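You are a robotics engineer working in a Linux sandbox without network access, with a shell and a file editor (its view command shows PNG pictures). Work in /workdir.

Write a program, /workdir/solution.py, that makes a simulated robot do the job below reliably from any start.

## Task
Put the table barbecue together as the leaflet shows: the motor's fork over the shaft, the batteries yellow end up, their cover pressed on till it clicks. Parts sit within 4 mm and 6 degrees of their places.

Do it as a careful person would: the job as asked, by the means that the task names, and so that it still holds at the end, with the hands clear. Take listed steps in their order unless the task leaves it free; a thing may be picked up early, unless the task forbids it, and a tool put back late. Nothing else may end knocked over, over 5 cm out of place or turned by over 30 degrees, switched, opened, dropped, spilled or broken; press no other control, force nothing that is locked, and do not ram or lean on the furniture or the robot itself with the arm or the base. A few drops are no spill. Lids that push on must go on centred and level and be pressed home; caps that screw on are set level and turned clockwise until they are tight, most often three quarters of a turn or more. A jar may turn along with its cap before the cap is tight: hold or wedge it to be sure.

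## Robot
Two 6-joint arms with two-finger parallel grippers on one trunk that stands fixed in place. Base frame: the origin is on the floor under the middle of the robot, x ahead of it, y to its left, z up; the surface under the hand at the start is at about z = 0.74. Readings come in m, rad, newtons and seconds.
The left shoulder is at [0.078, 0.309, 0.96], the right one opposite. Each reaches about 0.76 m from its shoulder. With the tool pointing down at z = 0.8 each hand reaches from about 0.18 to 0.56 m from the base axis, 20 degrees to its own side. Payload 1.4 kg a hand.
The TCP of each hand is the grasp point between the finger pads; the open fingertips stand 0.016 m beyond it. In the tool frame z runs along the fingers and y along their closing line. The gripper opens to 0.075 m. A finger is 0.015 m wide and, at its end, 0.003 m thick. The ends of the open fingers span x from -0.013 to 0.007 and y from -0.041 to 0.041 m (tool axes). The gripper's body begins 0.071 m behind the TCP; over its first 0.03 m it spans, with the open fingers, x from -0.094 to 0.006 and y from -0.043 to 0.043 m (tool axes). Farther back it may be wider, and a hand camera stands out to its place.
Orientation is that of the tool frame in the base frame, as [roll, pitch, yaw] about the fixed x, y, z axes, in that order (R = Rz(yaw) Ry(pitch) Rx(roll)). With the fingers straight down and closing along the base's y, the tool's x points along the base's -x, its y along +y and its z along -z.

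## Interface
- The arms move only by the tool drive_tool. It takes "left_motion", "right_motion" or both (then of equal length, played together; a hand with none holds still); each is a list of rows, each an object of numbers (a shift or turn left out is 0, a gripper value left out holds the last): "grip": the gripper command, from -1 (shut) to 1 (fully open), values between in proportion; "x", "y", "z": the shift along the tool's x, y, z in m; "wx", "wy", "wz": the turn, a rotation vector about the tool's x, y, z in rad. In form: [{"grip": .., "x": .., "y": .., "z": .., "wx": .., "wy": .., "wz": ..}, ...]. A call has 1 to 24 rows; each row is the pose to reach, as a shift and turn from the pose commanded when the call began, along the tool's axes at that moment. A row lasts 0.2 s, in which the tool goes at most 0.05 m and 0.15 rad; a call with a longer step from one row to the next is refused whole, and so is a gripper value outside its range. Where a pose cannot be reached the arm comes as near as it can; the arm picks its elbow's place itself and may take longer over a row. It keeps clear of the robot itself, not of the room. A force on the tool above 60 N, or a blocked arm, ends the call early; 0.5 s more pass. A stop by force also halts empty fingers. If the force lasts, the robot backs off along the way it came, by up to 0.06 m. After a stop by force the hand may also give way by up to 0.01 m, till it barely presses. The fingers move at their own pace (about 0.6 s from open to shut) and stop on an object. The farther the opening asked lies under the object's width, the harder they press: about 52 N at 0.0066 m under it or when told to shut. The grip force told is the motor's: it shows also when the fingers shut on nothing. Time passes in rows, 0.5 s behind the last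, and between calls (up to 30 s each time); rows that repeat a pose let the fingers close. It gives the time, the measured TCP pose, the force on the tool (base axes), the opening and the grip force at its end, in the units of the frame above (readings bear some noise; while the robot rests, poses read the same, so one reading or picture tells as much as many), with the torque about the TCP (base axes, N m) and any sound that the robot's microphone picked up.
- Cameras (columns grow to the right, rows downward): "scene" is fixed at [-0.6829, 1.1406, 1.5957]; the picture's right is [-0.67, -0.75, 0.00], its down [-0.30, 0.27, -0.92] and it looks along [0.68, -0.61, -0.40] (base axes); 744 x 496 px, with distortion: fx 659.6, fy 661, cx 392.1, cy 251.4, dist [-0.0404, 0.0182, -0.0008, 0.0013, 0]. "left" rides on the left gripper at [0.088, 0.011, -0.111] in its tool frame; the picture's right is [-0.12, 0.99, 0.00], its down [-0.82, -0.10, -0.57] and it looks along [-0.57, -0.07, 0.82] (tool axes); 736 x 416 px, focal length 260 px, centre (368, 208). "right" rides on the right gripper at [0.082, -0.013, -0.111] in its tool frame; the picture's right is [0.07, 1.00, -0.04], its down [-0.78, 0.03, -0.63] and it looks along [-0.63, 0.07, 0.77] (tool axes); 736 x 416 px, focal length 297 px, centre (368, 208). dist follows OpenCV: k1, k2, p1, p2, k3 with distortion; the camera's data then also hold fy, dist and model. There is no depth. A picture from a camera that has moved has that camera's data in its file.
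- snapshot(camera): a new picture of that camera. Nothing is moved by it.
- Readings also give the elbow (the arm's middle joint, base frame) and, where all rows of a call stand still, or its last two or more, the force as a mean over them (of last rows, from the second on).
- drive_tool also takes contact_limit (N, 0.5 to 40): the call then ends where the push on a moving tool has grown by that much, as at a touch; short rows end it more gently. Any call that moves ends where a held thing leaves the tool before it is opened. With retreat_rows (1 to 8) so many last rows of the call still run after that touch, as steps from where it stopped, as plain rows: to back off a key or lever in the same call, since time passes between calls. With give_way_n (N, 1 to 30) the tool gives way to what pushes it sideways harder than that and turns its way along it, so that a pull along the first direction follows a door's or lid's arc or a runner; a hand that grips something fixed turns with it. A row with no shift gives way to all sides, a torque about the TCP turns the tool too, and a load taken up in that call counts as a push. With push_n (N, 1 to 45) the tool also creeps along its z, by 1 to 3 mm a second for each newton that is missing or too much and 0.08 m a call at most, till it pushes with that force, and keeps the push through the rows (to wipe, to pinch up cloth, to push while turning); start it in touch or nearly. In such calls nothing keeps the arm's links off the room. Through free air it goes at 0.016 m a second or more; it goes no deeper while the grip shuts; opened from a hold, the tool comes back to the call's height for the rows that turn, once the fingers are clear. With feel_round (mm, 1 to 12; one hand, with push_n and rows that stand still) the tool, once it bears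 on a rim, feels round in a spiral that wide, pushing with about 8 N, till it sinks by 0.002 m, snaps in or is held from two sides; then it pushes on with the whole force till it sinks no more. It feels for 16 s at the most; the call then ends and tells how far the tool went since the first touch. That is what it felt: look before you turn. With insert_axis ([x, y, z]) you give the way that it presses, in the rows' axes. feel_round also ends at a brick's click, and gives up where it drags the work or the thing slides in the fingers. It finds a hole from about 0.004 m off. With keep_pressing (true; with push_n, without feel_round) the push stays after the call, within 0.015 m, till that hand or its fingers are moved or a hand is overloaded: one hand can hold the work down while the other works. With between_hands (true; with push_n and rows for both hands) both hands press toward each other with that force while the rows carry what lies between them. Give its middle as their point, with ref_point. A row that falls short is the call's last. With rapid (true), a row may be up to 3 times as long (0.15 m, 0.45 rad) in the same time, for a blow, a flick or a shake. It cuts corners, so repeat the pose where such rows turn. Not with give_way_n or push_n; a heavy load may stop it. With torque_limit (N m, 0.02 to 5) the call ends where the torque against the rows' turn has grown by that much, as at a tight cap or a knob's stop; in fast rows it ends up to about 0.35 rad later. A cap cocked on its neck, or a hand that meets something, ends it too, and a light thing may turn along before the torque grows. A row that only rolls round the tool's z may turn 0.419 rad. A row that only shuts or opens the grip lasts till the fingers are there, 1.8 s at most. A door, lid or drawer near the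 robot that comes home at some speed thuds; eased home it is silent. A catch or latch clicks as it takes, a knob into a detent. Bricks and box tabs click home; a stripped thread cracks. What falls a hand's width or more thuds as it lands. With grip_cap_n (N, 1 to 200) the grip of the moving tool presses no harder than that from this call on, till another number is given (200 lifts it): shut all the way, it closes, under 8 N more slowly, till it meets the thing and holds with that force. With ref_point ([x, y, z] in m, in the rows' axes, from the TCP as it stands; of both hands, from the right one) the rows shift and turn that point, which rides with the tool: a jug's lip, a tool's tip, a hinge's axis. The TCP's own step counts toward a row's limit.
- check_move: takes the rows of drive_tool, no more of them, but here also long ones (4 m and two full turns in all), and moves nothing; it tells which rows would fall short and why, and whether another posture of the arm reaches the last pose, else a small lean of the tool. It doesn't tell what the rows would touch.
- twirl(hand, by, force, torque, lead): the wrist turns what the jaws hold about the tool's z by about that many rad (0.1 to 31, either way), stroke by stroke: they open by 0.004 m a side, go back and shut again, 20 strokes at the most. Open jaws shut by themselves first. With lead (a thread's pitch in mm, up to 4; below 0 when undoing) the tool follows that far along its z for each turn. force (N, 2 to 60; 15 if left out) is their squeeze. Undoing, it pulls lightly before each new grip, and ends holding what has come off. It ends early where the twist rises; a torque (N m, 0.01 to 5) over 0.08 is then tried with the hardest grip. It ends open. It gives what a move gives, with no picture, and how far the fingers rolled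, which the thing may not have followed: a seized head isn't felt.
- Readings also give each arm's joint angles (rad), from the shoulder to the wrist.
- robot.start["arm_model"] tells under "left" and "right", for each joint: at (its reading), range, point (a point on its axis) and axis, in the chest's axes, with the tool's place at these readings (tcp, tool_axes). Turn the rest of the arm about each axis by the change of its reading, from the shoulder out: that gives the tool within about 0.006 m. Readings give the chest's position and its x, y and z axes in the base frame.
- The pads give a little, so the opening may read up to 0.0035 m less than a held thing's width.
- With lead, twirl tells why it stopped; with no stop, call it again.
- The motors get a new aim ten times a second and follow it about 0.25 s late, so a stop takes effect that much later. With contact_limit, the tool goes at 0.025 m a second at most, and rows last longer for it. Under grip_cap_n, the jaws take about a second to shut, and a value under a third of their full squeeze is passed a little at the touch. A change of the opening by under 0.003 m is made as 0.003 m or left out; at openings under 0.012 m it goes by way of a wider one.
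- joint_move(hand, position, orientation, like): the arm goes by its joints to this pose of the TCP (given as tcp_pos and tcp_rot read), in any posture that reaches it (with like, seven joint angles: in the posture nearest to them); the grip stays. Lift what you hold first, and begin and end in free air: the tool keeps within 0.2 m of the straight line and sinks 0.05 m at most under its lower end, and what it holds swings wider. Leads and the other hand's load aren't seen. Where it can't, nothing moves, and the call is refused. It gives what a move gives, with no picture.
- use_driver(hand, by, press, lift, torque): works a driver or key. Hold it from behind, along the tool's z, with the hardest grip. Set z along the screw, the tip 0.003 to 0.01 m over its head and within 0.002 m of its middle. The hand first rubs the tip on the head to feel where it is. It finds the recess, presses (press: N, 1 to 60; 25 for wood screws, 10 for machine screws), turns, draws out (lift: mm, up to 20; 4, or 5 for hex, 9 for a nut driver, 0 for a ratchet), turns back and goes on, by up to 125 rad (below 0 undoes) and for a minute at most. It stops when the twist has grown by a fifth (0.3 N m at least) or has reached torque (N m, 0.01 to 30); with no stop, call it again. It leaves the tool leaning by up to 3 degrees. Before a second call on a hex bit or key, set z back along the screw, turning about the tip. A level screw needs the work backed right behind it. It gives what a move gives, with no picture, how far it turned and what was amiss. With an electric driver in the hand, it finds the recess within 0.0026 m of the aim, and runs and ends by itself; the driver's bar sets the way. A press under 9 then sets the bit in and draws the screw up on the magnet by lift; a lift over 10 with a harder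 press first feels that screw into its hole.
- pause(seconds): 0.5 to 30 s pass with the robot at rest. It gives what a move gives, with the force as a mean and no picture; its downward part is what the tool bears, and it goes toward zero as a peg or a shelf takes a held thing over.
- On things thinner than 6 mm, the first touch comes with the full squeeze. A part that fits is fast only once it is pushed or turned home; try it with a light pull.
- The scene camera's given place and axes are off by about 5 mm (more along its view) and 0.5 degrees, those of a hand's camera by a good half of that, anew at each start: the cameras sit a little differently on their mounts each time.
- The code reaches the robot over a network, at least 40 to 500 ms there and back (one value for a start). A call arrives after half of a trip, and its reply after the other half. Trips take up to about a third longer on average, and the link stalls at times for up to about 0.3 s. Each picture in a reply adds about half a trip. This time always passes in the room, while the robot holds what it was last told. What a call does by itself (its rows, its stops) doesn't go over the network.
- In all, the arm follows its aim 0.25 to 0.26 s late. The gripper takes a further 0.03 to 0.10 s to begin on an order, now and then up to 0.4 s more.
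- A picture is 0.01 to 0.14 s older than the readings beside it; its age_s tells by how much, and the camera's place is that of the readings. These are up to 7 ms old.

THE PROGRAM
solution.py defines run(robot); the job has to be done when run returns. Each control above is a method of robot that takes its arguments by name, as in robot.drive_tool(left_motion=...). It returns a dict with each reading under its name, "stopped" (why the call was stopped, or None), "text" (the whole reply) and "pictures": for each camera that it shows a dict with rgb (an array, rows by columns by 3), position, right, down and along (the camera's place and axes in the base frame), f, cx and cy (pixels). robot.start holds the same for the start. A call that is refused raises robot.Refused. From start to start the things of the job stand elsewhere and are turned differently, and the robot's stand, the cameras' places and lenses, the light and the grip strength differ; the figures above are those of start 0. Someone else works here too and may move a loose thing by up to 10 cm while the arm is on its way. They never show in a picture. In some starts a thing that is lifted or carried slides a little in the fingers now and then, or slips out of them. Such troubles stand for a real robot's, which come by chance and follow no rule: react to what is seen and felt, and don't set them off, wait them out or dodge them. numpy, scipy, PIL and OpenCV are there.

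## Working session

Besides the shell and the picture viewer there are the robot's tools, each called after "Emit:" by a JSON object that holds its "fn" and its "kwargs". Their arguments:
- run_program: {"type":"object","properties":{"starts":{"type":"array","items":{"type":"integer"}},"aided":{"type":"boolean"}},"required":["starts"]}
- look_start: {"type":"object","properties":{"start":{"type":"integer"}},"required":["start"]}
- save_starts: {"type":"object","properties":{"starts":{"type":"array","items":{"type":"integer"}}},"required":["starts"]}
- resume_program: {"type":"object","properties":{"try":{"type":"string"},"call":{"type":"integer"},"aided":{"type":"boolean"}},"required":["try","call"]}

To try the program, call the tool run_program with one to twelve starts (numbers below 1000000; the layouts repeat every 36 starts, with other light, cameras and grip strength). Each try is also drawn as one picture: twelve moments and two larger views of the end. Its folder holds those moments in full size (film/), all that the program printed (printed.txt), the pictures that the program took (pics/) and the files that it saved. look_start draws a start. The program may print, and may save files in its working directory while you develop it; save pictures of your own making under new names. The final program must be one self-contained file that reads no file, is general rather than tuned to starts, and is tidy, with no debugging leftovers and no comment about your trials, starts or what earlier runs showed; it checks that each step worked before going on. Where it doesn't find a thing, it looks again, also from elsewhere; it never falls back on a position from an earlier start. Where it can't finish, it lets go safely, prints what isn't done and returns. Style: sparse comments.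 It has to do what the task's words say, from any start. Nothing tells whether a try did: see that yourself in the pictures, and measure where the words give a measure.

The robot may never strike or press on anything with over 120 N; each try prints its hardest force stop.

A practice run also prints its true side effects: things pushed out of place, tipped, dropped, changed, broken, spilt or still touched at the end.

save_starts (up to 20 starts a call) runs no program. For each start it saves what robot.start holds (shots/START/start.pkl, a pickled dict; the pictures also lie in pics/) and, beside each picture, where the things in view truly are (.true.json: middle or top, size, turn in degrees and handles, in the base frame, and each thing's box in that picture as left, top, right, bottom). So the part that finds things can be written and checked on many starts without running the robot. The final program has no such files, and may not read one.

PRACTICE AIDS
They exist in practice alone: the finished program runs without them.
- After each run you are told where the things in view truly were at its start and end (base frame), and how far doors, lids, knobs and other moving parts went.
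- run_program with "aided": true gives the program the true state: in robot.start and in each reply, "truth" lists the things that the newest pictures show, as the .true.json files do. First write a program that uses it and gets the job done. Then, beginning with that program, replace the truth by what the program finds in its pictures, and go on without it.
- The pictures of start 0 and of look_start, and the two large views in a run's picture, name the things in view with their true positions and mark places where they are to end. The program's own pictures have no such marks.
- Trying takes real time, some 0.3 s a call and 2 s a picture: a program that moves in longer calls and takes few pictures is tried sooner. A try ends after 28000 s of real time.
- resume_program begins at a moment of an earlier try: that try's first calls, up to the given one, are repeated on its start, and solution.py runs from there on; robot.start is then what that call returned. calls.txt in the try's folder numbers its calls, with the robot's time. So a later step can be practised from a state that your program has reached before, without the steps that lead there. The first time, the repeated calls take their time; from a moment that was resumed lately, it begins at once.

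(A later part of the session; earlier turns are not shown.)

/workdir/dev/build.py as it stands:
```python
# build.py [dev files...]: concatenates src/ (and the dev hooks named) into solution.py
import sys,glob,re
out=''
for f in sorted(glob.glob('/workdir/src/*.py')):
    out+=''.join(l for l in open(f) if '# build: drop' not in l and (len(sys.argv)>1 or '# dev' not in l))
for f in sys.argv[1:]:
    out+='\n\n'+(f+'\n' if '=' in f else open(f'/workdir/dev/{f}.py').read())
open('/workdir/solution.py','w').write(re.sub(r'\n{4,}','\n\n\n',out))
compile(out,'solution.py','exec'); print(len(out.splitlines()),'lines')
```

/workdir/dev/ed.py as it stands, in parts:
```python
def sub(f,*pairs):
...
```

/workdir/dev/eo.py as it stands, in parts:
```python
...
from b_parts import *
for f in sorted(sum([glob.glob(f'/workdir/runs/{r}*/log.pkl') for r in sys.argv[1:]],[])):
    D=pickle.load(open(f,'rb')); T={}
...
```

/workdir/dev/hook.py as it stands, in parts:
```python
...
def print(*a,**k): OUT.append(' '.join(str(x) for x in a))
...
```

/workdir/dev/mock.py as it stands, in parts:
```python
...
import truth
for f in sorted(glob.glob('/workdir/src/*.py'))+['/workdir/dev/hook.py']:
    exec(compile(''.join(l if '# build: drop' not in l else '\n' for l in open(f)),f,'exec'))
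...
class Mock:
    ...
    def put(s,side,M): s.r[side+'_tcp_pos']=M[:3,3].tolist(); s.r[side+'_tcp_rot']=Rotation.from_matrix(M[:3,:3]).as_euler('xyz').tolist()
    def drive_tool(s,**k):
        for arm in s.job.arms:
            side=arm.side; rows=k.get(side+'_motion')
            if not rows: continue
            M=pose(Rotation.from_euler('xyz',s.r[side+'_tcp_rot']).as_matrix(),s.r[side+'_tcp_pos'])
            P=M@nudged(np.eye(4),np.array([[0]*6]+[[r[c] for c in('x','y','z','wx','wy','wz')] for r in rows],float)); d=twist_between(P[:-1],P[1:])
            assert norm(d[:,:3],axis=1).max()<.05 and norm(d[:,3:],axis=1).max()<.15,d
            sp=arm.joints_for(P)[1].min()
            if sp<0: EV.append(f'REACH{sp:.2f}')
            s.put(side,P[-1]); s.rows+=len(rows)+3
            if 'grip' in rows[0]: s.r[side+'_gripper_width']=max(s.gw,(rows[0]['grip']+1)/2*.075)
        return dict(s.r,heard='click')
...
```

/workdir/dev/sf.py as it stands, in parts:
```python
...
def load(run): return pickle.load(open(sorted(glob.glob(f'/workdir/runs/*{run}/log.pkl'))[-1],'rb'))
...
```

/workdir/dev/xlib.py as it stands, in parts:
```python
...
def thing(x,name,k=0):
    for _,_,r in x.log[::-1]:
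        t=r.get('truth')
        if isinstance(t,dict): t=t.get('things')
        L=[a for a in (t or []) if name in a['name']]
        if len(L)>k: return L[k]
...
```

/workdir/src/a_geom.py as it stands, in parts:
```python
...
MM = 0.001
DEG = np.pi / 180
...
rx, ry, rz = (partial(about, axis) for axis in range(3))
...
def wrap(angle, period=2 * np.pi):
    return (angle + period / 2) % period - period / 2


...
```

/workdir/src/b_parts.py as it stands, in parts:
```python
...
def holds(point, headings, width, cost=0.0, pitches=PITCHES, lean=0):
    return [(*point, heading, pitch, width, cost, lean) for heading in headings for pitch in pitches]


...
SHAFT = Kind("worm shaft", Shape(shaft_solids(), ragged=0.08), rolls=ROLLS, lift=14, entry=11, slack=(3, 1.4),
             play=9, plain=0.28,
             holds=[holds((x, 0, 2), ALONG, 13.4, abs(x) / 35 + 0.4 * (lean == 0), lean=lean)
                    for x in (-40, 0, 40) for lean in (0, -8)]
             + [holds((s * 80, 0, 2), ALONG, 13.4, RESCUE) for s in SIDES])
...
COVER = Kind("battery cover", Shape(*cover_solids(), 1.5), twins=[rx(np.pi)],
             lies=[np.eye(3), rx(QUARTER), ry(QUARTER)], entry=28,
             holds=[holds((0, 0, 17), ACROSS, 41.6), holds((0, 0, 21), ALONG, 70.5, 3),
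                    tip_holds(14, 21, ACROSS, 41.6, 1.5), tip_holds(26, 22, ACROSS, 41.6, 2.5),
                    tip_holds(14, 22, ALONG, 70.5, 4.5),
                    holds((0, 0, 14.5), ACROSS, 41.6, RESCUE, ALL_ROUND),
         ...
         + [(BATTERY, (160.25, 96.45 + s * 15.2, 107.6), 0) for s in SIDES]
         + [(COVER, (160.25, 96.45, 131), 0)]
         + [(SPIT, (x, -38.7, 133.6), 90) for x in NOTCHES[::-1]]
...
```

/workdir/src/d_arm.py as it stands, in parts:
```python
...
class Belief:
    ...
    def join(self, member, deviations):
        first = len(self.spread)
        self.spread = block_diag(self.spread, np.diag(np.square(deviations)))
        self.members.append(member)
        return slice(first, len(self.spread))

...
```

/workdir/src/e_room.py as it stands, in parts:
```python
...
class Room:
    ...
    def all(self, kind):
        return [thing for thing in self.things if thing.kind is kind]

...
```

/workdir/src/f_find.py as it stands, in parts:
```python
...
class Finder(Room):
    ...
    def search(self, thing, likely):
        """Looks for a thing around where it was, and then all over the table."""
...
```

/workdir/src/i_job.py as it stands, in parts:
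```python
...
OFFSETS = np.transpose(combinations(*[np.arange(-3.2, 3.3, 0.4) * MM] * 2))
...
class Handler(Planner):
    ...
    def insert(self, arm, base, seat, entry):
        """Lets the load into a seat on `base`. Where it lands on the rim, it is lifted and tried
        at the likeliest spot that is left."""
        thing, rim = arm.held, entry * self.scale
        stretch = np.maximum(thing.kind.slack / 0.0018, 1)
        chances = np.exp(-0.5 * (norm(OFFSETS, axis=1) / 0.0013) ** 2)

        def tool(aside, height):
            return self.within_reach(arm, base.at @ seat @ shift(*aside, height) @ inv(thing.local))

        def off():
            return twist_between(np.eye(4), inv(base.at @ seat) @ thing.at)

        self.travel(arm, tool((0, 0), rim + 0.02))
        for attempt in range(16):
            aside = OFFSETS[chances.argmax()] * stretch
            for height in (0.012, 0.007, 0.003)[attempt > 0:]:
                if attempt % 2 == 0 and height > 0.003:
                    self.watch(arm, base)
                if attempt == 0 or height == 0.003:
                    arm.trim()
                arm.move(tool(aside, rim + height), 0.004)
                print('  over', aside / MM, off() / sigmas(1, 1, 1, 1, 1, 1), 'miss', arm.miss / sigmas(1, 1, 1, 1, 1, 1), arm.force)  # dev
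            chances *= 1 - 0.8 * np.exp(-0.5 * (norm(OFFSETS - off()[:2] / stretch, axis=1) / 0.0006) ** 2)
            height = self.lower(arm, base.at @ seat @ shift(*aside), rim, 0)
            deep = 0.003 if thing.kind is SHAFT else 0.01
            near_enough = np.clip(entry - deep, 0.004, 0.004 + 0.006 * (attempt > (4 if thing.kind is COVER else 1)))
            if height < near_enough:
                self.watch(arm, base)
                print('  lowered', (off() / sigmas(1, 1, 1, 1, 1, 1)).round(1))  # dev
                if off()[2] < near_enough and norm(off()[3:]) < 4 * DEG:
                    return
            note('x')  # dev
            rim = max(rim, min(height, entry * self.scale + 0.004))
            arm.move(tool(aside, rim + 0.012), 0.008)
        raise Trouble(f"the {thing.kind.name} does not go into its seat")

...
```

Emit:
{"fn": "resume_program", "kwargs": {"try": "029_start29", "call": 382, "aided": true}}

```text
start 29: the program ran to its end; ended at 1258 s after 210 calls; force stops 0; side effects: foukou cover is still touched; picture: runs/030_start29/film.png
truly, at the start (base frame, m): barbecue trough middle [0.593, -0.007, 0.829], turned -88.0 degrees; charcoal grate middle [0.378, 0.049, 0.776], turned -93.0 degrees; notched spit rest middle [0.433, -0.267, 0.785], turned 7.0 degrees; notched spit rest middle [0.428, -0.226, 0.785], turned 7.0 degrees; brass worm shaft middle [0.448, -0.354, 0.77], turned -179.0 degrees; red spit motor middle [0.371, -0.124, 0.781], turned 112.0 degrees; blue battery middle [0.61, -0.552, 0.772], turned -33.0 degrees; blue battery middle [0.802, -0.333, 0.772], turned -58.0 degrees; cogged spit middle [0.42, 0.468, 0.772], turned -58.0 degrees; cogged spit middle [0.442, 0.43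, 0.772], turned -59.0 degrees; cogged spit middle [0.465, 0.391, 0.772], turned -59.0 degrees; cogged spit middle [0.489, 0.352, 0.772], turned -59.0 degrees; cogged spit middle [0.512, 0.313, 0.772], turned -59.0 degrees; cogged spit middle [0.535, 0.275, 0.772], turned -59.0 degrees; red cog guard middle [0.549, -0.471, 0.761], turned -174.0 degrees; battery cover middle [0.593, -0.239, 0.763], turned -178.0 degrees
truly, at the end (base frame, m): barbecue trough middle [0.423, 0.051, 0.829], turned -165.0 degrees; charcoal grate middle [0.44, 0.078, 0.823], turned -165.0 degrees; notched spit rest middle [0.423, 0.149, 0.862], turned 14.0 degrees; notched spit rest middle [0.459, 0.008, 0.862], turned 15.0 degrees; brass worm shaft middle [0.464, -0.013, 0.857], turned -165.0 degrees; red spit motor middle [0.32, -0.051, 0.851], turned -165.0 degrees; blue battery middle [0.31, -0.038, 0.877], turned 126.0 degrees; cogged spit middle [0.42, 0.468, 0.772], turned -58.0 degrees; cogged spit middle [0.442, 0.43, 0.772], turned -59.0 degrees; cogged spit middle [0.465, 0.391, 0.772], turned -59.0 degrees; cogged spit middle [0.489, 0.352, 0.772], turned -59.0 degrees; cogged spit middle [0.512, 0.313, 0.772], turned -59.0 degrees; cogged spit middle [0.535, 0.275, 0.772], turned -59.0 degrees; red cog guard middle [0.549, -0.471, 0.761], turned -174.0 degrees; battery cover middle [0.311, -0.052, 0.901], turned 15.0 degrees; slotted block middle [0.431, -0.247, 0.76], turned -83.0 degrees
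(2.5, 0, 3) 5/5/5 4/4 4/4/0 4/4 4 5/4/4
(2.5, 1, 1.5) 4/4/4 4/4 0 3 4 4/4/4
(4, 1, 1.5) 4/4/4 4/4/4 1 3 4/4/4 4/4/4
(4, 0, 3) 4/4/4 4 -0 3 4/4/4 4/4
trough [0.423, 0.051, 0.829] -165 t0 | motor [0.32, -0.051, 0.851] -165 t0
 1303s
```

```bash
cd /workdir && cat > /tmp/cv.py <<'E'
import sys,pickle,glob; sys.path.insert(0,'/workdir/src')
from b_parts import *
np.set_printoptions(precision=1,suppress=True,linewidth=200)
D=pickle.load(open(f'/workdir/runs/{sys.argv[1]}/log.pkl','rb')); side=sys.argv[2]; line=''
for i,(n,k,r) in enumerate(D['log']):
    N={x['name'].split()[-1]:x for x in r.get('truth') or []}
    if 'motor' not in N or 'cover' not in N or n!='drive_tool': continue
    m,c=N['motor'],N['cover']; s=N['trough']['size'][0]/.312
    d=rz(-m['yaw']*DEG)@(np.subtract(c['centre'],m['centre']))/MM-np.array([5.3,0,41])*s
    rows=len(k.get(side+'_motion',[]))
    if d[2]>10:
        if line: print(i,line); line=''
    elif d[2]<7: line+=f"{'R' if rows==24 else ''}({d[0]:.0f} {d[1]:.0f} {d[2]:.0f} f{r[side+'_contact_force'][2]:.0f}) "
E
python /tmp/cv.py 030_start29 right | sed 's/-0 /0 /g' | cut -c1-150
```

```text
17 (2 1 6 f9) (2 0 6 f5) R(2 0 6 f4) (2 0 6 f6) (2 0 6 f9) R(3 0 6 f7) (3 0 6 f8) 
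28 (3 -1 6 f3) (3 -1 6 f8) (3 -1 6 f5) R(3 -1 6 f5) (3 0 6 f12) (3 0 6 f5) R(3 0 6 f5) (3 0 6 f7) 
39 (3 -1 6 f-0) (3 -1 6 f9) (3 -1 6 f5) R(3 0 6 f6) (3 0 6 f6) (3 0 6 f5) R(3 -1 6 f6) (3 0 6 f7) 
50 (3 -1 6 f2) (2 -1 6 f9) (2 -1 6 f9) R(3 -1 6 f8) (3 -1 6 f6) (3 -1 6 f7) R(3 -1 6 f9) (3 -1 6 f8) 
59 (1 -1 6 f0) (1 -1 6 f10) (1 -1 6 f8) R(1 -1 6 f11) (1 -1 6 f8) 
67 (2 0 6 f4) (1 0 6 f12) (1 0 6 f6) R(2 0 6 f7) (1 0 6 f12) 
78 (1 -1 6 f3) (1 -1 6 f11) (1 -1 6 f7) R(2 -1 6 f6) (2 -1 6 f11) (2 -1 6 f6) R(2 -1 6 f9) (2 -1 6 f11) 
83 (1 0 6 f2) (1 -1 6 f12) 
95 (1 -1 5 f12) (1 -1 5 f10) R(0 1 4 f8) (0 1 4 f8) (0 1 4 f8) R(0 0 1 f3) (0 0 1 f3) 
100 (1 0 4 f0) (0 1 1 f4) 
105 (0 1 5 f1) (0 0 2 f0) 
110 (0 1 5 f1) (0 1 1 f2) 
119 (1 -1 6 f11) (1 -1 5 f10) R(0 0 5 f8) (0 0 5 f8) 
124 (-1 -1 6 f4) (0 -1 5 f10) 
129 (0 -1 6 f3) (0 0 5 f9) 
134 (0 -1 6 f7) (1 -1 5 f10) 
140 (0 -1 6 f5) (1 -1 5 f11) 
145 (0 -3 6 f6) (2 -2 5 f12) 
156 (2 -3 6 f5) (1 -3 6 f13) (1 -3 6 f11) R(1 -3 6 f10) (1 -3 6 f12) (1 -3 6 f8) R(2 -3 6 f12) (2 -3 6 f11) 
167 (1 -3 6 f14) (1 -3 6 f14) R(1 -3 6 f11) (1 -3 6 f13) (1 -3 6 f12) R(1 -3 6 f13) (1 -3 6 f13) 
179 (3 -2 6 f14) (3 -1 6 f12) R(3 -1 6 f12) (3 -2 6 f14) (4 -2 6 f11) R(4 -2 6 f12) (4 -2 6 f12) 
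190 (3 -1 6 f7) (3 -1 6 f13) (3 -1 6 f8) R(4 -1 6 f12) (4 -1 6 f13) (4 -1 6 f11) R(5 -2 6 f9) (5 -2 6 f10) 
201 (3 -2 6 f6) (3 -2 6 f14) (4 -2 6 f11) R(3 -1 6 f10) (3 -1 6 f14) (3 -1 6 f11) R(4 -2 6 f10) (4 -2 6 f14) 
209 (3 -2 6 f7) (3 -2 6 f12) (3 -2 6 f12) R(3 -2 6 f11) (3 -2 6 f12) 
```

```bash
cd /workdir && cat > /tmp/cv2.py <<'E'
import sys,pickle,glob,re; sys.path.insert(0,'/workdir/src')
from b_parts import *
np.set_printoptions(precision=1,suppress=True,linewidth=200)
for f in sorted(sum([glob.glob(f'/workdir/runs/{r}*/log.pkl') for r in sys.argv[1:]],[])):
    L=open(f.replace('log.pkl','out.txt')).read().split('\n')
    ks=[i for i,l in enumerate(L) if l.startswith('NOTE cover:') and 'aside' not in L[i-1]]
    if not ks: continue
    D=pickle.load(open(f,'rb'))
    def rel(i):
        N={x['name'].split()[-1]:x for x in D['log'][i][2].get('truth') or []}
        if not all(k in N for k in('motor','cover','trough')): return None
        m,c=N['motor'],N['cover']; s=N['trough']['size'][0]/.312
        return np.r_[rz(-m['yaw']*DEG)@(np.subtract(c['centre'],m['centre']))/MM-np.array([5.3,0,41])*s,wrap(c['yaw']-m['yaw'],180)]
    fin=[x for x in map(rel,range(len(D['log'])-100,len(D['log']))) if x is not None]
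    for k in ks:
        a=int(L[k].split()[-1]); nxt=[l for l in L[k+1:] if l.startswith('NOTE') and 'slid' not in l]
        if not nxt: continue
        b=int(nxt[0].split()[-1]); R=np.array([x for x in map(rel,range(a,b)) if x is not None and 7<x[2]<30 and norm(x[:2])<9])
        if not len(R): continue
        h=int(re.search(r':[lr](\d+)',L[k])[1]); n=0
        while n<len(nxt) and nxt[n].startswith('NOTE x'): n+=1
        low=[l for l in L[k:] if 'lowered' in l][:1]
        print(f.split('/')[3][1:],L[k].split()[1][6:],'hd',COVER.holds.rows[h,3],'err',R.mean(0)[[0,1,3]],'fin',fin[-1][:2],'x',n,re.sub(' +',' ',''.join(low))[9:27])
E
python /tmp/cv2.py 020 021 022 023 024 025 026 027 028 029
```

```text
Traceback (most recent call last):
  File "/tmp/cv2.py", line 2, in <module>
    from b_parts import *
  File "/workdir/src/b_parts.py", line 1, in <module>
    from a_geom import *  # build: drop
    ^^^^^^^^^^^^^^^^^^^^
  File "/workdir/src/a_geom.py", line 10, in <module>
    import cv2
  File "/tmp/cv2.py", line 3, in <module>
    np.set_printoptions(precision=1,suppress=True,linewidth=200)
    ^^
NameError: name 'np' is not defined
```

```bash
cd /workdir && mv /tmp/cv2.py dev/ce.py && rm -rf /tmp/__pycache__/cv2* && python dev/ce.py 020 021 022 023 024 025 026 027 028 029
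```

```text
22_start27 l3@10 hd 90.0 err [ 0.4 -0.9  0. ] fin [-0.2 -0.4] x 2 [ 0. 0.1 0. 0.1 0.
23_start39 r15@20 hd -90.0 err [-0.1 -0.4  0. ] fin [ 0.8 -0.4] x 0 [ 0.1 -0.5 0.2 0.1
23_start44 r15@20 hd -90.0 err [ 0.6 -0.5  1. ] fin [0.2 0.3] x 0 [ 0.2 -0.9 0.1 -0.
23_start45 r5@30 hd 90.0 err [ 0.1 -0.1  0. ] fin [-0.9  0.1] x 1 [-0.3 -0.4 0.5 0.2
23_start46 r5@30 hd 90.0 err [ 0.7 -1.6  0. ] fin [-0.   0.2] x 0 [0.3 1. 0.9 1.4 0.
23_start47 r16@30 hd -90.0 err [-0.4 -0.8  1. ] fin [0.  0.7] x 2 [-0.2 0.3 5.3 -0.4
24_start40 r3@10 hd 90.0 err [ 0.2 -2.   0. ] fin [0.4 0.5] x 0 [ 0. -0.1 4. 0.1 0
24_start42 r18@47 hd -90.0 err [ 1.  -1.8  0. ] fin [ 0.6 -0.6] x 1 [-0.6 -0.3 1.1 -0.
24_start48 r13@0 hd -90.0 err [ 0.8 -0.8  0. ] fin [-0.1  0.3] x 2 [ 1.2 -0. 6.1 0.1 
24_start48 l44@46 hd 90.0 err [ 2.2 -1.5 -1. ] fin [-0.1  0.3] x 0 [-0.1 0.9 0.5 0.7 
24_start49 r14@10 hd -90.0 err [-0.2 -1.4  0. ] fin [-0.   0.2] x 0 [ 0. 0.1 3.7 1.8 -
24_start51 r13@0 hd -90.0 err [ 0.5 -0.4  0. ] fin [-0.4  0.6] x 0 [ 0.2 -0.1 -0.1 -0
24_start54 r19@52 hd -90.0 err [0.9 0.5 1. ] fin [-0.2 -0.5] x 0 [-0.5 0.6 0.5 -0.5
24_start55 r18@47 hd -90.0 err [ 0.9 -0.5  0. ] fin [-0.1 -0.1] x 2 [-0.4 0.3 0.2 0.3 
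25_start49 r1@-15 hd 90.0 err [ 0.1 -2.4  0. ] fin [ 0.5 -4.3] x 2 [ 0. -0.2 4.5 -0.8
28_start21 r17@40 hd -90.0 err [ 1.4 -0.9  0.2] fin [-0.1  0.3] x 1 [-0.3 -0.5 0.8 -0.
28_start23 r13@0 hd -90.0 err [-0.2 -0.4  0. ] fin [-0.2 -0.4] x 0 [ 0. -0.2 1. -0. 0
28_start28 r4@20 hd 90.0 err [-0.5 -1.5  0. ] fin [0.8 0.3] x 2 [-0.2 0.7 0. 0.1 -
28_start31 r8@52 hd 90.0 err [-2. -0.  1.] fin [-0.   0.2] x 4 [ 0.1 -0.1 1.8 0.5
28_start32 r13@0 hd -90.0 err [ 0.  -1.5  0. ] fin [0.1 0.5] x 1 [-0.3 2.1 4.4 0.8 
29_start20 r5@30 hd 90.0 err [-0.8 -0.8  1. ] fin [-0.2  0.9] x 0 [0.1 0.1 1. 0.3 0.
29_start24 r18@47 hd -90.0 err [ 0.4 -1.9  1. ] fin [-0.1 -0.2] x 3 [-0.1 -0.3 1.6 0.2
29_start27 l3@10 hd 90.0 err [ 0.9 -1.1 -1. ] fin [0.6 0.7] x 3 [-0.1 0.5 1. -0.1 
29_start29 r13@0 hd -90.0 err [ 1.8 -0.7  0. ] fin [-0.1 -0.3] x 5 [ 1.9 -0.3 5.6 0.3
29_start29 r13@0 hd -90.0 err [0.1 0.3 0. ] fin [-0.1 -0.3] x 0 [ 0.4 0.8 0.8 -0.2
29_start30 r8@52 hd 90.0 err [-0.7 -1.5 -1. ] fin [-0.1  0.4] x 0 [ 0.1 -0.2 1.1 0.6
29_start34 r13@0 hd -90.0 err [0.7 0.3 1. ] fin [ 0.7 -0.1] x 1 [-0.1 0.9 0.7 -0.2
29_start35 r17@40 hd -90.0 err [-0.4  0.3  0. ] fin [ 0.7 -0.8] x 0 [-0.2 -0. 0.7 -0.3
29_start7 r16@30 hd -90.0 err [ 0.4 -0.7  0. ] fin [-0.4  0.4] x 0 [ 0.5 -0.4 0.6 0.1
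```

```bash
cd /workdir && cat > /tmp/e1.py <<'E'
import sys; sys.path.insert(0,'/workdir/dev')
from ed import sub
sub('src/b_parts.py','(COVER, (160.25, 96.45, 131), 0)','(COVER, (160.05, 97.25, 131), 0)')
sub('src/i_job.py',
'''        chances = np.exp(-0.5 * (norm(OFFSETS, axis=1) / 0.0013) ** 2)
''','''        chances = np.exp(-0.5 * (norm(OFFSETS, axis=1) / 0.0013) ** 2)
        caught = np.clip(entry - (0.003 if thing.kind is SHAFT else 0.01), 0.004, 0.01)
        home, lip, strict_tries = (0.0032, 0.007, 10) if thing.kind is COVER else (0.004, rim, 2)
''',
('            deep = 0.003 if thing.kind is SHAFT','            if height < near_enough'),
'''            near_enough = home if attempt < strict_tries else caught
''',
'''            rim = max(rim, min(height, entry * self.scale + 0.004))
''','''            rim = lip = max(lip, min(height, entry * self.scale + 0.004))
''')
E
python /tmp/e1.py && python dev/build.py hook 'RUN,CALL,UNTIL="029_start29",382,9' r6
```

```text
2705 lines
```

Emit:
{"fn": "resume_program", "kwargs": {"try": "029_start29", "call": 382, "aided": true}}

```text
start 29: the program ran to its end; ended at 963 s after 73 calls; force stops 0; side effects: none; picture: runs/031_start29/film.png
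truly, at the start (base frame, m): barbecue trough middle [0.593, -0.007, 0.829], turned -88.0 degrees; charcoal grate middle [0.378, 0.049, 0.776], turned -93.0 degrees; notched spit rest middle [0.433, -0.267, 0.785], turned 7.0 degrees; notched spit rest middle [0.428, -0.226, 0.785], turned 7.0 degrees; brass worm shaft middle [0.448, -0.354, 0.77], turned -179.0 degrees; red spit motor middle [0.371, -0.124, 0.781], turned 112.0 degrees; blue battery middle [0.61, -0.552, 0.772], turned -33.0 degrees; blue battery middle [0.802, -0.333, 0.772], turned -58.0 degrees; cogged spit middle [0.42, 0.468, 0.772], turned -58.0 degrees; cogged spit middle [0.442, 0.43, 0.772], turned -59.0 degrees; cogged spit middle [0.465, 0.391, 0.772], turned -59.0 degrees; cogged spit middle [0.489, 0.352, 0.772], turned -59.0 degrees; cogged spit middle [0.512, 0.313, 0.772], turned -59.0 degrees; cogged spit middle [0.535, 0.275, 0.772], turned -59.0 degrees; red cog guard middle [0.549, -0.471, 0.761], turned -174.0 degrees; battery cover middle [0.593, -0.239, 0.763], turned -178.0 degrees
truly, at the end (base frame, m): barbecue trough middle [0.423, 0.051, 0.829], turned -165.0 degrees; charcoal grate middle [0.44, 0.079, 0.823], turned -165.0 degrees; notched spit rest middle [0.423, 0.149, 0.862], turned 14.0 degrees; notched spit rest middle [0.459, 0.008, 0.862], turned 15.0 degrees; brass worm shaft middle [0.464, -0.013, 0.857], turned -165.0 degrees; red spit motor middle [0.319, -0.05, 0.851], turned -165.0 degrees; cogged spit middle [0.42, 0.468, 0.772], turned -58.0 degrees; cogged spit middle [0.442, 0.43, 0.772], turned -59.0 degrees; cogged spit middle [0.465, 0.391, 0.772], turned -59.0 degrees; cogged spit middle [0.489, 0.352, 0.772], turned -59.0 degrees; cogged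 spit middle [0.512, 0.313, 0.772], turned -59.0 degrees; cogged spit middle [0.341, 0.09, 0.879], turned -165.0 degrees; red cog guard middle [0.549, -0.471, 0.761], turned -174.0 degrees; battery cover middle [0.314, -0.051, 0.891], turned 15.0 degrees; shaft block middle [0.448, -0.354, 0.76], turned -89.0 degrees; spit rack middle [0.509, 0.39, 0.762], turned -59.0 degrees
press14! spit:l3@10 c 133s
```

```bash
cd /workdir && python dev/build.py hook r0 && df -h /workdir | tail -1 && du -sh runs
```

```text
2697 lines
/dev/vda        252G  9.6G   72G  12% /
7.8G	runs
```

Emit:
{"fn": "run_program", "kwargs": {"starts": [144,145,146,147,148,149,150,152], "aided": true}}

```text
start 144: the program ran to its end; ended at 1069 s after 592 calls; force stops 0; side effects: none; picture: runs/032_start144/film.png
truly, at the start (base frame, m): barbecue trough middle [0.64, -0.092, 0.82], turned -173.0 degrees; charcoal grate middle [0.388, -0.016, 0.767], turned -106.0 degrees; notched spit rest middle [0.466, -0.328, 0.776], turned 1.0 degrees; notched spit rest middle [0.465, -0.287, 0.776], turned 1.0 degrees; brass worm shaft middle [0.378, -0.399, 0.761], turned -6.0 degrees; red spit motor middle [0.331, -0.204, 0.772], turned -109.0 degrees; blue battery middle [0.459, -0.206, 0.763], turned -28.0 degrees; blue battery middle [0.414, -0.559, 0.763], turned 86.0 degrees; cogged spit middle [0.473, 0.387, 0.763], turned -99.0 degrees; cogged spit middle [0.466, 0.343, 0.763], turned -99.0 degrees; cogged spit middle [0.46, 0.297, 0.763], turned -99.0 degrees; cogged spit middle [0.453, 0.253, 0.763], turned -99.0 degrees; cogged spit middle [0.446, 0.207, 0.763], turned -99.0 degrees; cogged spit middle [0.439, 0.163, 0.763], turned -99.0 degrees;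 red cog guard middle [0.435, -0.487, 0.752], turned 4.0 degrees; battery cover middle [0.626, -0.415, 0.754], turned 26.0 degrees
truly, at the end (base frame, m): barbecue trough middle [0.478, -0.049, 0.82], turned -159.0 degrees; charcoal grate middle [0.492, -0.02, 0.814], turned -159.0 degrees; notched spit rest middle [0.519, -0.087, 0.853], turned 21.0 degrees; notched spit rest middle [0.465, 0.05, 0.853], turned 21.0 degrees; brass worm shaft middle [0.525, -0.109, 0.849], turned 21.0 degrees; red spit motor middle [0.385, -0.163, 0.843], turned -159.0 degrees; cogged spit middle [0.566, 0.052, 0.871], turned -159.0 degrees; cogged spit middle [0.532, 0.037, 0.871], turned -159.0 degrees; cogged spit middle [0.497, 0.023, 0.871], turned -158.0 degrees; cogged spit middle [0.462, 0.008, 0.871], turned -158.0 degrees; cogged spit middle [0.427, -0.006, 0.871], turned -159.0 degrees; cogged spit middle [0.392, -0.019, 0.871], turned -159.0 degrees; red cog guard middle [0.534, -0.123, 0.901], turned 21.0 degrees; battery cover middle [0.38, -0.164, 0.883], turned -159.0 degrees; shaft block middle [0.378, -0.398, 0.751], turned -95.0 degrees; slotted block middle [0.466, -0.308, 0.751], turned -89.0 degrees
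grate:r18@47 x slid5 c c c drag:r11/11>-155 grate:r16@30 c c rest:r38@30 shaft:r81@20 c motor:r16@30 battery:r57@0 cover:r17@40 slid2 x press14! spit:l4@20 spit:l5@30 c spit:l5@30 c c spit:l6@40 c spit:l7@47 guard:r104@30 The barbecue is put together. 1717s

start 145: the program ran to its end; ended at 886 s after 560 calls; force stops 0; side effects: none; picture: runs/032_start145/film.png
truly, at the start (base frame, m): barbecue trough middle [0.52, -0.13, 0.828], turned -92.0 degrees; charcoal grate middle [0.335, -0.045, 0.776], turned -91.0 degrees; notched spit rest middle [0.4, -0.375, 0.785], turned 3.0 degrees; notched spit rest middle [0.398, -0.335, 0.785], turned 3.0 degrees; brass worm shaft middle [0.424, -0.458, 0.77], turned 177.0 degrees; red spit motor middle [0.338, -0.251, 0.781], turned -10.0 degrees; blue battery middle [0.49, -0.602, 0.773], turned 59.0 degrees; blue battery middle [0.73, -0.351, 0.773], turned -60.0 degrees; cogged spit middle [0.445, 0.409, 0.772], turned -81.0 degrees; cogged spit middle [0.452, 0.366, 0.772], turned -81.0 degrees; cogged spit middle [0.459, 0.322, 0.772], turned -81.0 degrees; cogged spit middle [0.466, 0.278, 0.772], turned -81.0 degrees; cogged spit middle [0.473, 0.234, 0.772], turned -81.0 degrees; cogged spit middle [0.479, 0.19, 0.772], turned -81.0 degrees; red cog guard middle [0.48, -0.533, 0.761], turned 0.0 degrees; battery cover middle [0.631, -0.396, 0.763], turned -53.0 degrees
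truly, at the end (base frame, m): barbecue trough middle [0.411, -0.034, 0.828], turned -128.0 degrees; charcoal grate middle [0.409, -0.003, 0.822], turned -128.0 degrees; notched spit rest middle [0.352, 0.042, 0.86], turned 52.0 degrees; notched spit rest middle [0.466, -0.046, 0.86], turned 52.0 degrees; brass worm shaft middle [0.483, -0.058, 0.856], turned -128.0 degrees; red spit motor middle [0.39, -0.176, 0.85], turned -128.0 degrees; cogged spit middle [0.437, 0.093, 0.877], turned -128.0 degrees; cogged spit middle [0.415, 0.063, 0.877], turned -128.0 degrees; cogged spit middle [0.392, 0.035, 0.877], turned -128.0 degrees; cogged spit middle [0.369, 0.006, 0.877], turned -128.0 degrees; cogged spit middle [0.347, -0.024, 0.877], turned -128.0 degrees; cogged spit middle [0.325, -0.053, 0.877], turned -128.0 degrees; red cog guard middle [0.495, -0.069, 0.907], turned 52.0 degrees; battery cover middle [0.387, -0.18, 0.889], turned -128.0 degrees; shaft block middle [0.424, -0.457, 0.761], turned -93.0 degrees; slotted block middle [0.399, -0.355, 0.76], turned -87.0 degrees
grate:r15@20 drag:r7/7>-129 grate:r14@10 c rest:r37@20 ? rest:r36@10 x x shaft:r81@20 motor:r24@0 battery:r48@20 battery:r74@52 cover:r6@40 press28! spit:l3@10 guard:r114@20 The barbecue is put together. 1507s

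start 146: the program ran to its end; ended at 1055 s after 577 calls; force stops 0; side effects: none; picture: runs/032_start146/film.png
truly, at the start (base frame, m): barbecue trough middle [0.538, 0.03, 0.818], turned -117.0 degrees; charcoal grate middle [0.268, 0.082, 0.764], turned -95.0 degrees; notched spit rest middle [0.348, -0.247, 0.772], turned 2.0 degrees; notched spit rest middle [0.347, -0.204, 0.772], turned 2.0 degrees; brass worm shaft middle [0.342, -0.324, 0.757], turned 170.0 degrees; red spit motor middle [0.262, -0.102, 0.768], turned -81.0 degrees; blue battery middle [0.527, -0.181, 0.76], turned 171.0 degrees; blue battery middle [0.358, -0.095, 0.76], turned 161.0 degrees; cogged spit middle [0.378, 0.496, 0.759], turned -98.0 degrees; cogged spit middle [0.371, 0.45, 0.759], turned -98.0 degrees; cogged spit middle [0.365, 0.404, 0.759], turned -98.0 degrees; cogged spit middle [0.359, 0.358, 0.759], turned -98.0 degrees; cogged spit middle [0.352, 0.312, 0.759], turned -98.0 degrees; cogged spit middle [0.346, 0.266, 0.759], turned -98.0 degrees; red cog guard middle [0.375, -0.461, 0.748], turned -158.0 degrees; battery cover middle [0.645, -0.223, 0.75], turned 90.0 degrees
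truly, at the end (base frame, m): barbecue trough middle [0.404, 0.073, 0.818], turned -164.0 degrees; charcoal grate middle [0.422, 0.102, 0.812], turned -163.0 degrees; notched spit rest middle [0.401, 0.173, 0.852], turned 16.0 degrees; notched spit rest middle [0.442, 0.028, 0.852], turned 16.0 degrees; brass worm shaft middle [0.452, 0.009, 0.847], turned -164.0 degrees; red spit motor middle [0.3, -0.034, 0.841], turned -164.0 degrees; cogged spit middle [0.504, 0.164, 0.869], turned -164.0 degrees; cogged spit middle [0.467, 0.153, 0.869], turned -164.0 degrees; cogged spit middle [0.43, 0.143, 0.869], turned -164.0 degrees; cogged spit middle [0.393, 0.132, 0.869], turned -164.0 degrees; cogged spit middle [0.355, 0.12, 0.869], turned -164.0 degrees; cogged spit middle [0.319, 0.11, 0.869], turned -164.0 degrees; red cog guard middle [0.453, -0.008, 0.9], turned -164.0 degrees; battery cover middle [0.295, -0.036, 0.882], turned -164.0 degrees; spit rack middle [0.399, 0.376, 0.749], turned -98.0 degrees; shaft block middle [0.341, -0.324, 0.747], turned -100.0 degrees
grate:r18@47 x slid6 c drag:l10/10>-171 rest:r38@30 ? rest:r39@40 ? shaft:r81@20 c motor:r15@20 swivel15 x battery:r79@0 battery:r211@0 cover:r17@40 press14! spit:l2@0 c spit:l2@0 c spit:l2@0 [spit LOST #420] found[-1  0 22  0 -1  0] spit:l24@0 spit:l2@0 spit:l3@10 c spit:l3@10 guard:r115@30 The barbecue is put together. 1679s

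start 147: the program ran to its end; ended at 1116 s after 690 calls; force stops 0; side effects: none; picture: runs/032_start147/film.png
truly, at the start (base frame, m): barbecue trough middle [0.632, -0.027, 0.816], turned -179.0 degrees; charcoal grate middle [0.366, 0.049, 0.762], turned -91.0 degrees; notched spit rest middle [0.424, -0.299, 0.771], turned 5.0 degrees; notched spit rest middle [0.421, -0.257, 0.771], turned 5.0 degrees; brass worm shaft middle [0.49, -0.377, 0.756], turned -8.0 degrees; red spit motor middle [0.382, -0.125, 0.767], turned -82.0 degrees; blue battery middle [0.511, -0.5, 0.759], turned 148.0 degrees; blue battery middle [0.734, -0.401, 0.759], turned 175.0 degrees; cogged spit middle [0.482, 0.448, 0.758], turned -98.0 degrees; cogged spit middle [0.476, 0.402, 0.758], turned -98.0 degrees; cogged spit middle [0.469, 0.356, 0.758], turned -98.0 degrees; cogged spit middle [0.463, 0.31, 0.758], turned -98.0 degrees; cogged spit middle [0.456, 0.264, 0.758], turned -98.0 degrees; cogged spit middle [0.45, 0.218, 0.758], turned -98.0 degrees; red cog guard middle [0.425, -0.436, 0.747], turned -2.0 degrees; battery cover middle [0.601, -0.271, 0.749], turned 99.0 degrees
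truly, at the end (base frame, m): barbecue trough middle [0.431, 0.03, 0.816], turned -175.0 degrees; charcoal grate middle [0.456, 0.055, 0.811], turned -177.0 degrees; notched spit rest middle [0.449, 0.13, 0.85], turned 4.0 degrees; notched spit rest middle [0.459, -0.02, 0.85], turned 5.0 degrees; brass worm shaft middle [0.462, -0.041, 0.846], turned 4.0 degrees; red spit motor middle [0.307, -0.054, 0.84], turned -176.0 degrees; cogged spit middle [0.547, 0.099, 0.868], turned -176.0 degrees; cogged spit middle [0.509, 0.098, 0.868], turned -176.0 degrees; cogged spit middle [0.471, 0.093, 0.868], turned -177.0 degrees; cogged spit middle [0.433, 0.09, 0.868], turned -176.0 degrees; cogged spit middle [0.394, 0.088, 0.868], turned -176.0 degrees; cogged spit middle [0.356, 0.086, 0.868], turned -176.0 degrees; red cog guard middle [0.463, -0.059, 0.899], turned 4.0 degrees; battery cover middle [0.302, -0.054, 0.88], turned -176.0 degrees; shaft block middle [0.49, -0.376, 0.746], turned -98.0 degrees; slotted block middle [0.423, -0.279, 0.746], turned -85.0 degrees
drag:r4/4>-162 grate:r17@40 c c drag:r14/14>-174 rest:r37@20 rest:r40@47 slid6 shaft:r80@10 motor:r16@30 battery:r90@0 battery:r206@52 slid4 cover:r15@20 x x x x x x x x x x ? ? [battery cover LOST #387] found[0 1 0 1 0 0] cover:r13@0 x x x press34! spit:l2@0 spit:l3@10 spit:l4@20 c spit:l6@40 spit:l8@52 x x c c guard:r114@20 The barbecue is put together. 1824s

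start 148: the program ran to its end; ended at 1497 s after 867 calls; force stops 0; side effects: none; picture: runs/032_start148/film.png
truly, at the start (base frame, m): barbecue trough middle [0.689, -0.099, 0.821], turned -9.0 degrees; charcoal grate middle [0.322, -0.029, 0.767], turned -86.0 degrees; notched spit rest middle [0.346, -0.307, 0.776], turned 7.0 degrees; notched spit rest middle [0.341, -0.265, 0.776], turned 7.0 degrees; brass worm shaft middle [0.398, -0.389, 0.761], turned -177.0 degrees; red spit motor middle [0.458, -0.116, 0.772], turned 100.0 degrees; blue battery middle [0.264, -0.206, 0.763], turned 23.0 degrees; blue battery middle [0.638, -0.515, 0.763], turned -168.0 degrees; cogged spit middle [0.445, 0.458, 0.763], turned -77.0 degrees; cogged spit middle [0.455, 0.414, 0.763], turned -77.0 degrees; cogged spit middle [0.465, 0.368, 0.763], turned -77.0 degrees; cogged spit middle [0.475, 0.323, 0.763], turned -77.0 degrees; cogged spit middle [0.485, 0.278, 0.763], turned -77.0 degrees; cogged spit middle [0.495, 0.234, 0.763], turned -77.0 degrees; red cog guard middle [0.393, -0.505, 0.752], turned -12.0 degrees; battery cover middle [0.795, -0.274, 0.754], turned -141.0 degrees
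truly, at the end (base frame, m): barbecue trough middle [0.365, -0.043, 0.821], turned -176.0 degrees; charcoal grate middle [0.388, -0.019, 0.815], turned 4.0 degrees; notched spit rest middle [0.383, 0.055, 0.854], turned 4.0 degrees; notched spit rest middle [0.394, -0.093, 0.854], turned 4.0 degrees; brass worm shaft middle [0.397, -0.115, 0.85], turned -176.0 degrees; red spit motor middle [0.24, -0.126, 0.844], turned -176.0 degrees; cogged spit middle [0.481, 0.027, 0.872], turned -176.0 degrees; cogged spit middle [0.444, 0.022, 0.872], turned -176.0 degrees; cogged spit middle [0.405, 0.019, 0.872], turned -176.0 degrees; cogged spit middle [0.368, 0.017, 0.872], turned -176.0 degrees; cogged spit middle [0.329, 0.014, 0.872], turned -176.0 degrees; cogged spit middle [0.291, 0.012, 0.872], turned -176.0 degrees; red cog guard middle [0.396, -0.132, 0.902], turned 4.0 degrees; battery cover middle [0.235, -0.126, 0.884], turned 4.0 degrees; shaft block middle [0.398, -0.39, 0.751], turned -87.0 degrees; slotted block middle [0.344, -0.284, 0.751], turned -83.0 degrees
grate:r9@56 slid12 slid2 swivel24 slid1 x x swivel24 x x x x x c swivel25 slid1 c swivel8 slid2 c aside motor:r4@20 drag:r11/20>180 drag:r10/10>-179 grate:r14@10 rest:r36@10 rest:r37@20 ? shaft:r79@0 c motor:l14@10 swivel28 x x x x [trough LOST #373] found[2 0 0 0 0 1] [left arm finds no free way #383] back [left arm was stopped #385] back [left arm was stopped #386] motor:l14@10 [motor LOST #405] found[ 1 21 19 88  2  2] aside motor:l77@-45 motor:r14@10 [motor LOST #447] found[1 1 0 0 0 0] motor:r14@10 [motor LOST #464] found[0 0 0 0 0 0] aside motor:l5@30 motor:r15@20 [motor LOST #501] found[0 1 0 0 0 0] motor:l26@20 battery:r79@0 battery:r193@40 pullbattery cover[ 0.   1.5 -0.7 -2.2 -0.1 -1.6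][-0.15 -0.01 -0.  ] cover:r19@52 press22! spit:l2@0 spit:l3@10 spit:l4@20 c c c spit:l5@30 guard:r102@10 The barbecue is put together. 2224s

start 149: the program ran to its end; ended at 1181 s after 602 calls; force stops 0; side effects: none; picture: runs/032_start149/film.png
truly, at the start (base frame, m): barbecue trough middle [0.564, -0.016, 0.825], turned -105.0 degrees; charcoal grate middle [0.367, 0.063, 0.772], turned -93.0 degrees; notched spit rest middle [0.355, -0.287, 0.781], turned 16.0 degrees; notched spit rest middle [0.342, -0.244, 0.781], turned 16.0 degrees; brass worm shaft middle [0.454, -0.379, 0.767], turned -5.0 degrees; red spit motor middle [0.339, -0.109, 0.777], turned 172.0 degrees; blue battery middle [0.397, -0.526, 0.769], turned 79.0 degrees; blue battery middle [0.698, -0.187, 0.769], turned 85.0 degrees; cogged spit middle [0.555, 0.433, 0.768], turned -111.0 degrees; cogged spit middle [0.539, 0.39, 0.768], turned -111.0 degrees; cogged spit middle [0.522, 0.348, 0.768], turned -111.0 degrees; cogged spit middle [0.506, 0.307, 0.768], turned -111.0 degrees; cogged spit middle [0.49, 0.264, 0.768], turned -111.0 degrees; cogged spit middle [0.474, 0.222, 0.768], turned -111.0 degrees; red cog guard middle [0.336, -0.425, 0.757], turned -5.0 degrees; battery cover middle [0.59, -0.499, 0.759], turned -97.0 degrees
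truly, at the end (base frame, m): barbecue trough middle [0.447, 0.003, 0.825], turned -130.0 degrees; charcoal grate middle [0.445, 0.036, 0.819], turned -130.0 degrees; notched spit rest middle [0.391, 0.083, 0.858], turned 50.0 degrees; notched spit rest middle [0.502, -0.011, 0.858], turned 50.0 degrees; brass worm shaft middle [0.518, -0.025, 0.854], turned 50.0 degrees; red spit motor middle [0.42, -0.141, 0.848], turned -130.0 degrees; cogged spit middle [0.481, 0.13, 0.875], turned -131.0 degrees; cogged spit middle [0.455, 0.102, 0.875], turned -131.0 degrees; cogged spit middle [0.431, 0.074, 0.875], turned -130.0 degrees; cogged spit middle [0.406, 0.044, 0.875], turned -131.0 degrees; cogged spit middle [0.381, 0.016, 0.875], turned -130.0 degrees; cogged spit middle [0.358, -0.013, 0.875], turned -130.0 degrees; red cog guard middle [0.53, -0.035, 0.905], turned 50.0 degrees; battery cover middle [0.416, -0.145, 0.887], turned -131.0 degrees; shaft block middle [0.454, -0.376, 0.756], turned -95.0 degrees; slotted block middle [0.349, -0.266, 0.756], turned -74.0 degrees
grate:l28@40 c c c drag:l7/7>-133 grate:r16@30 rest:r38@30 ? rest:r38@30 shaft:r82@30 motor:r15@20 battery:r69@10 [battery LOST #259] found[ -32  -41    0    0    0 -147] battery:r69@10 battery:r73@47 cover:r5@30 x x x x x x press28! spit:l4@20 spit:l3@10 c spit:l3@10 spit:l4@20 guard:r126@30 The barbecue is put together. 1713s

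start 150: the program ran to its end; ended at 1211 s after 670 calls; force stops 0; side effects: none; picture: runs/032_start150/film.png
truly, at the start (base frame, m): barbecue trough middle [0.611, 0.019, 0.814], turned -94.0 degrees; charcoal grate middle [0.376, 0.017, 0.759], turned -78.0 degrees; notched spit rest middle [0.442, -0.272, 0.768], turned -12.0 degrees; notched spit rest middle [0.451, -0.23, 0.768], turned -12.0 degrees; brass worm shaft middle [0.469, -0.362, 0.753], turned -177.0 degrees; red spit motor middle [0.651, -0.267, 0.764], turned 51.0 degrees; blue battery middle [0.497, -0.519, 0.755], turned 80.0 degrees; blue battery middle [0.612, -0.511, 0.755], turned 69.0 degrees; cogged spit middle [0.511, 0.504, 0.755], turned -96.0 degrees; cogged spit middle [0.506, 0.458, 0.755], turned -96.0 degrees; cogged spit middle [0.501, 0.41, 0.755], turned -96.0 degrees; cogged spit middle [0.496, 0.363, 0.755], turned -96.0 degrees; cogged spit middle [0.491, 0.316, 0.755], turned -96.0 degrees; cogged spit middle [0.486, 0.269, 0.755], turned -96.0 degrees; red cog guard middle [0.495, -0.455, 0.744], turned 11.0 degrees; battery cover middle [0.753, -0.301, 0.746], turned -140.0 degrees
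truly, at the end (base frame, m): barbecue trough middle [0.445, 0.019, 0.814], turned -167.0 degrees; charcoal grate middle [0.464, 0.048, 0.808], turned -167.0 degrees; notched spit rest middle [0.483, -0.026, 0.849], turned 13.0 degrees; notched spit rest middle [0.449, 0.123, 0.849], turned 13.0 degrees; brass worm shaft middle [0.49, -0.054, 0.851], turned -170.0 degrees; red spit motor middle [0.333, -0.083, 0.838], turned -167.0 degrees; cogged spit middle [0.553, 0.109, 0.867], turned -168.0 degrees; cogged spit middle [0.515, 0.099, 0.867], turned -167.0 degrees; cogged spit middle [0.476, 0.092, 0.867], turned -167.0 degrees; cogged spit middle [0.437, 0.085, 0.867], turned -167.0 degrees; cogged spit middle [0.399, 0.073, 0.867], turned -168.0 degrees; cogged spit middle [0.362, 0.064, 0.867], turned -168.0 degrees; red cog guard middle [0.492, -0.065, 0.898], turned -167.0 degrees; battery cover middle [0.328, -0.084, 0.879], turned 13.0 degrees; shaft block middle [0.482, -0.361, 0.743], turned -87.0 degrees; spit rack middle [0.537, 0.383, 0.745], turned -96.0 degrees
grate:l28@40 drag:l10/10>-176 grate:l15@20 rest:r37@20 x x slid3 rest:r39@40 shaft:r80@10 motor:r39@40 [trough LOST #261] found[ 3 -4  0  0  0  0] battery:r79@0 battery:r93@30 pullbattery cover[ 0.1  1.3 -0.6 -1.7 -0.5 -1.8][-0.14  0.   -0.  ] slid0 pullbattery cover[-0.   1.2 -0.8 -1.  -0.3 -1.5][-0.04 -0.01 -0.  ] aside cover:r26@20 cover:r14@10 press14! spit:l2@0 spit:l3@10 spit:l4@20 x spit:l6@40 guard:r125@20 [cog guard LOST #630] found[ -52  -47    0    0    0 -180] guard:r169@20 The barbecue is put together. 1821s

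start 152: the program ran to its end; ended at 1082 s after 588 calls; force stops 0; side effects: none; picture: runs/032_start152/film.png
truly, at the start (base frame, m): barbecue trough middle [0.564, -0.013, 0.83], turned -87.0 degrees; charcoal grate middle [0.368, -0.006, 0.777], turned -85.0 degrees; notched spit rest middle [0.384, -0.308, 0.785], turned -3.0 degrees; notched spit rest middle [0.387, -0.269, 0.785], turned -3.0 degrees; brass worm shaft middle [0.453, -0.374, 0.771], turned 177.0 degrees; red spit motor middle [0.384, -0.201, 0.782], turned 92.0 degrees; blue battery middle [0.711, -0.274, 0.773], turned -58.0 degrees; blue battery middle [0.687, -0.219, 0.773], turned -79.0 degrees; cogged spit middle [0.363, 0.407, 0.773], turned -87.0 degrees; cogged spit middle [0.366, 0.362, 0.773], turned -87.0 degrees; cogged spit middle [0.368, 0.317, 0.773], turned -87.0 degrees; cogged spit middle [0.371, 0.271, 0.773], turned -87.0 degrees; cogged spit middle [0.374, 0.226, 0.773], turned -87.0 degrees; cogged spit middle [0.376, 0.181, 0.773], turned -87.0 degrees; red cog guard middle [0.498, -0.546, 0.762], turned -7.0 degrees; battery cover middle [0.542, -0.462, 0.764], turned -111.0 degrees
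truly, at the end (base frame, m): barbecue trough middle [0.403, 0.026, 0.83], turned -175.0 degrees; charcoal grate middle [0.425, 0.05, 0.824], turned -175.0 degrees; notched spit rest middle [0.431, -0.023, 0.863], turned 5.0 degrees; notched spit rest middle [0.419, 0.123, 0.863], turned 5.0 degrees; brass worm shaft middle [0.435, -0.044, 0.858], turned -175.0 degrees; red spit motor middle [0.282, -0.056, 0.852], turned -175.0 degrees; cogged spit middle [0.517, 0.094, 0.88], turned -176.0 degrees; cogged spit middle [0.479, 0.091, 0.88], turned -175.0 degrees; cogged spit middle [0.441, 0.087, 0.88], turned -176.0 degrees; cogged spit middle [0.404, 0.085, 0.88], turned -176.0 degrees; cogged spit middle [0.366, 0.08, 0.88], turned -176.0 degrees; cogged spit middle [0.329, 0.077, 0.88], turned -176.0 degrees; red cog guard middle [0.435, -0.061, 0.91], turned -175.0 degrees; battery cover middle [0.277, -0.057, 0.892], turned 5.0 degrees; shaft block middle [0.453, -0.374, 0.761], turned -93.0 degrees; slotted block middle [0.385, -0.29, 0.761], turned -93.0 degrees
grate:l28@40 c c drag:r12/12>-177 grate:l14@10 rest:r37@20 rest:r39@40 slid3 shaft:r80@10 motor:r13@0 battery:r171@40 [battery LOST #253] found[  20   64    0    0    0 -164] battery:r183@47 battery:r194@47 cover:r15@20 press28! spit:l2@0 c spit:l2@0 spit:l3@10 c spit:l4@20 c spit:l5@30 c c guard:r179@10 The barbecue is put together. 1735s
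```

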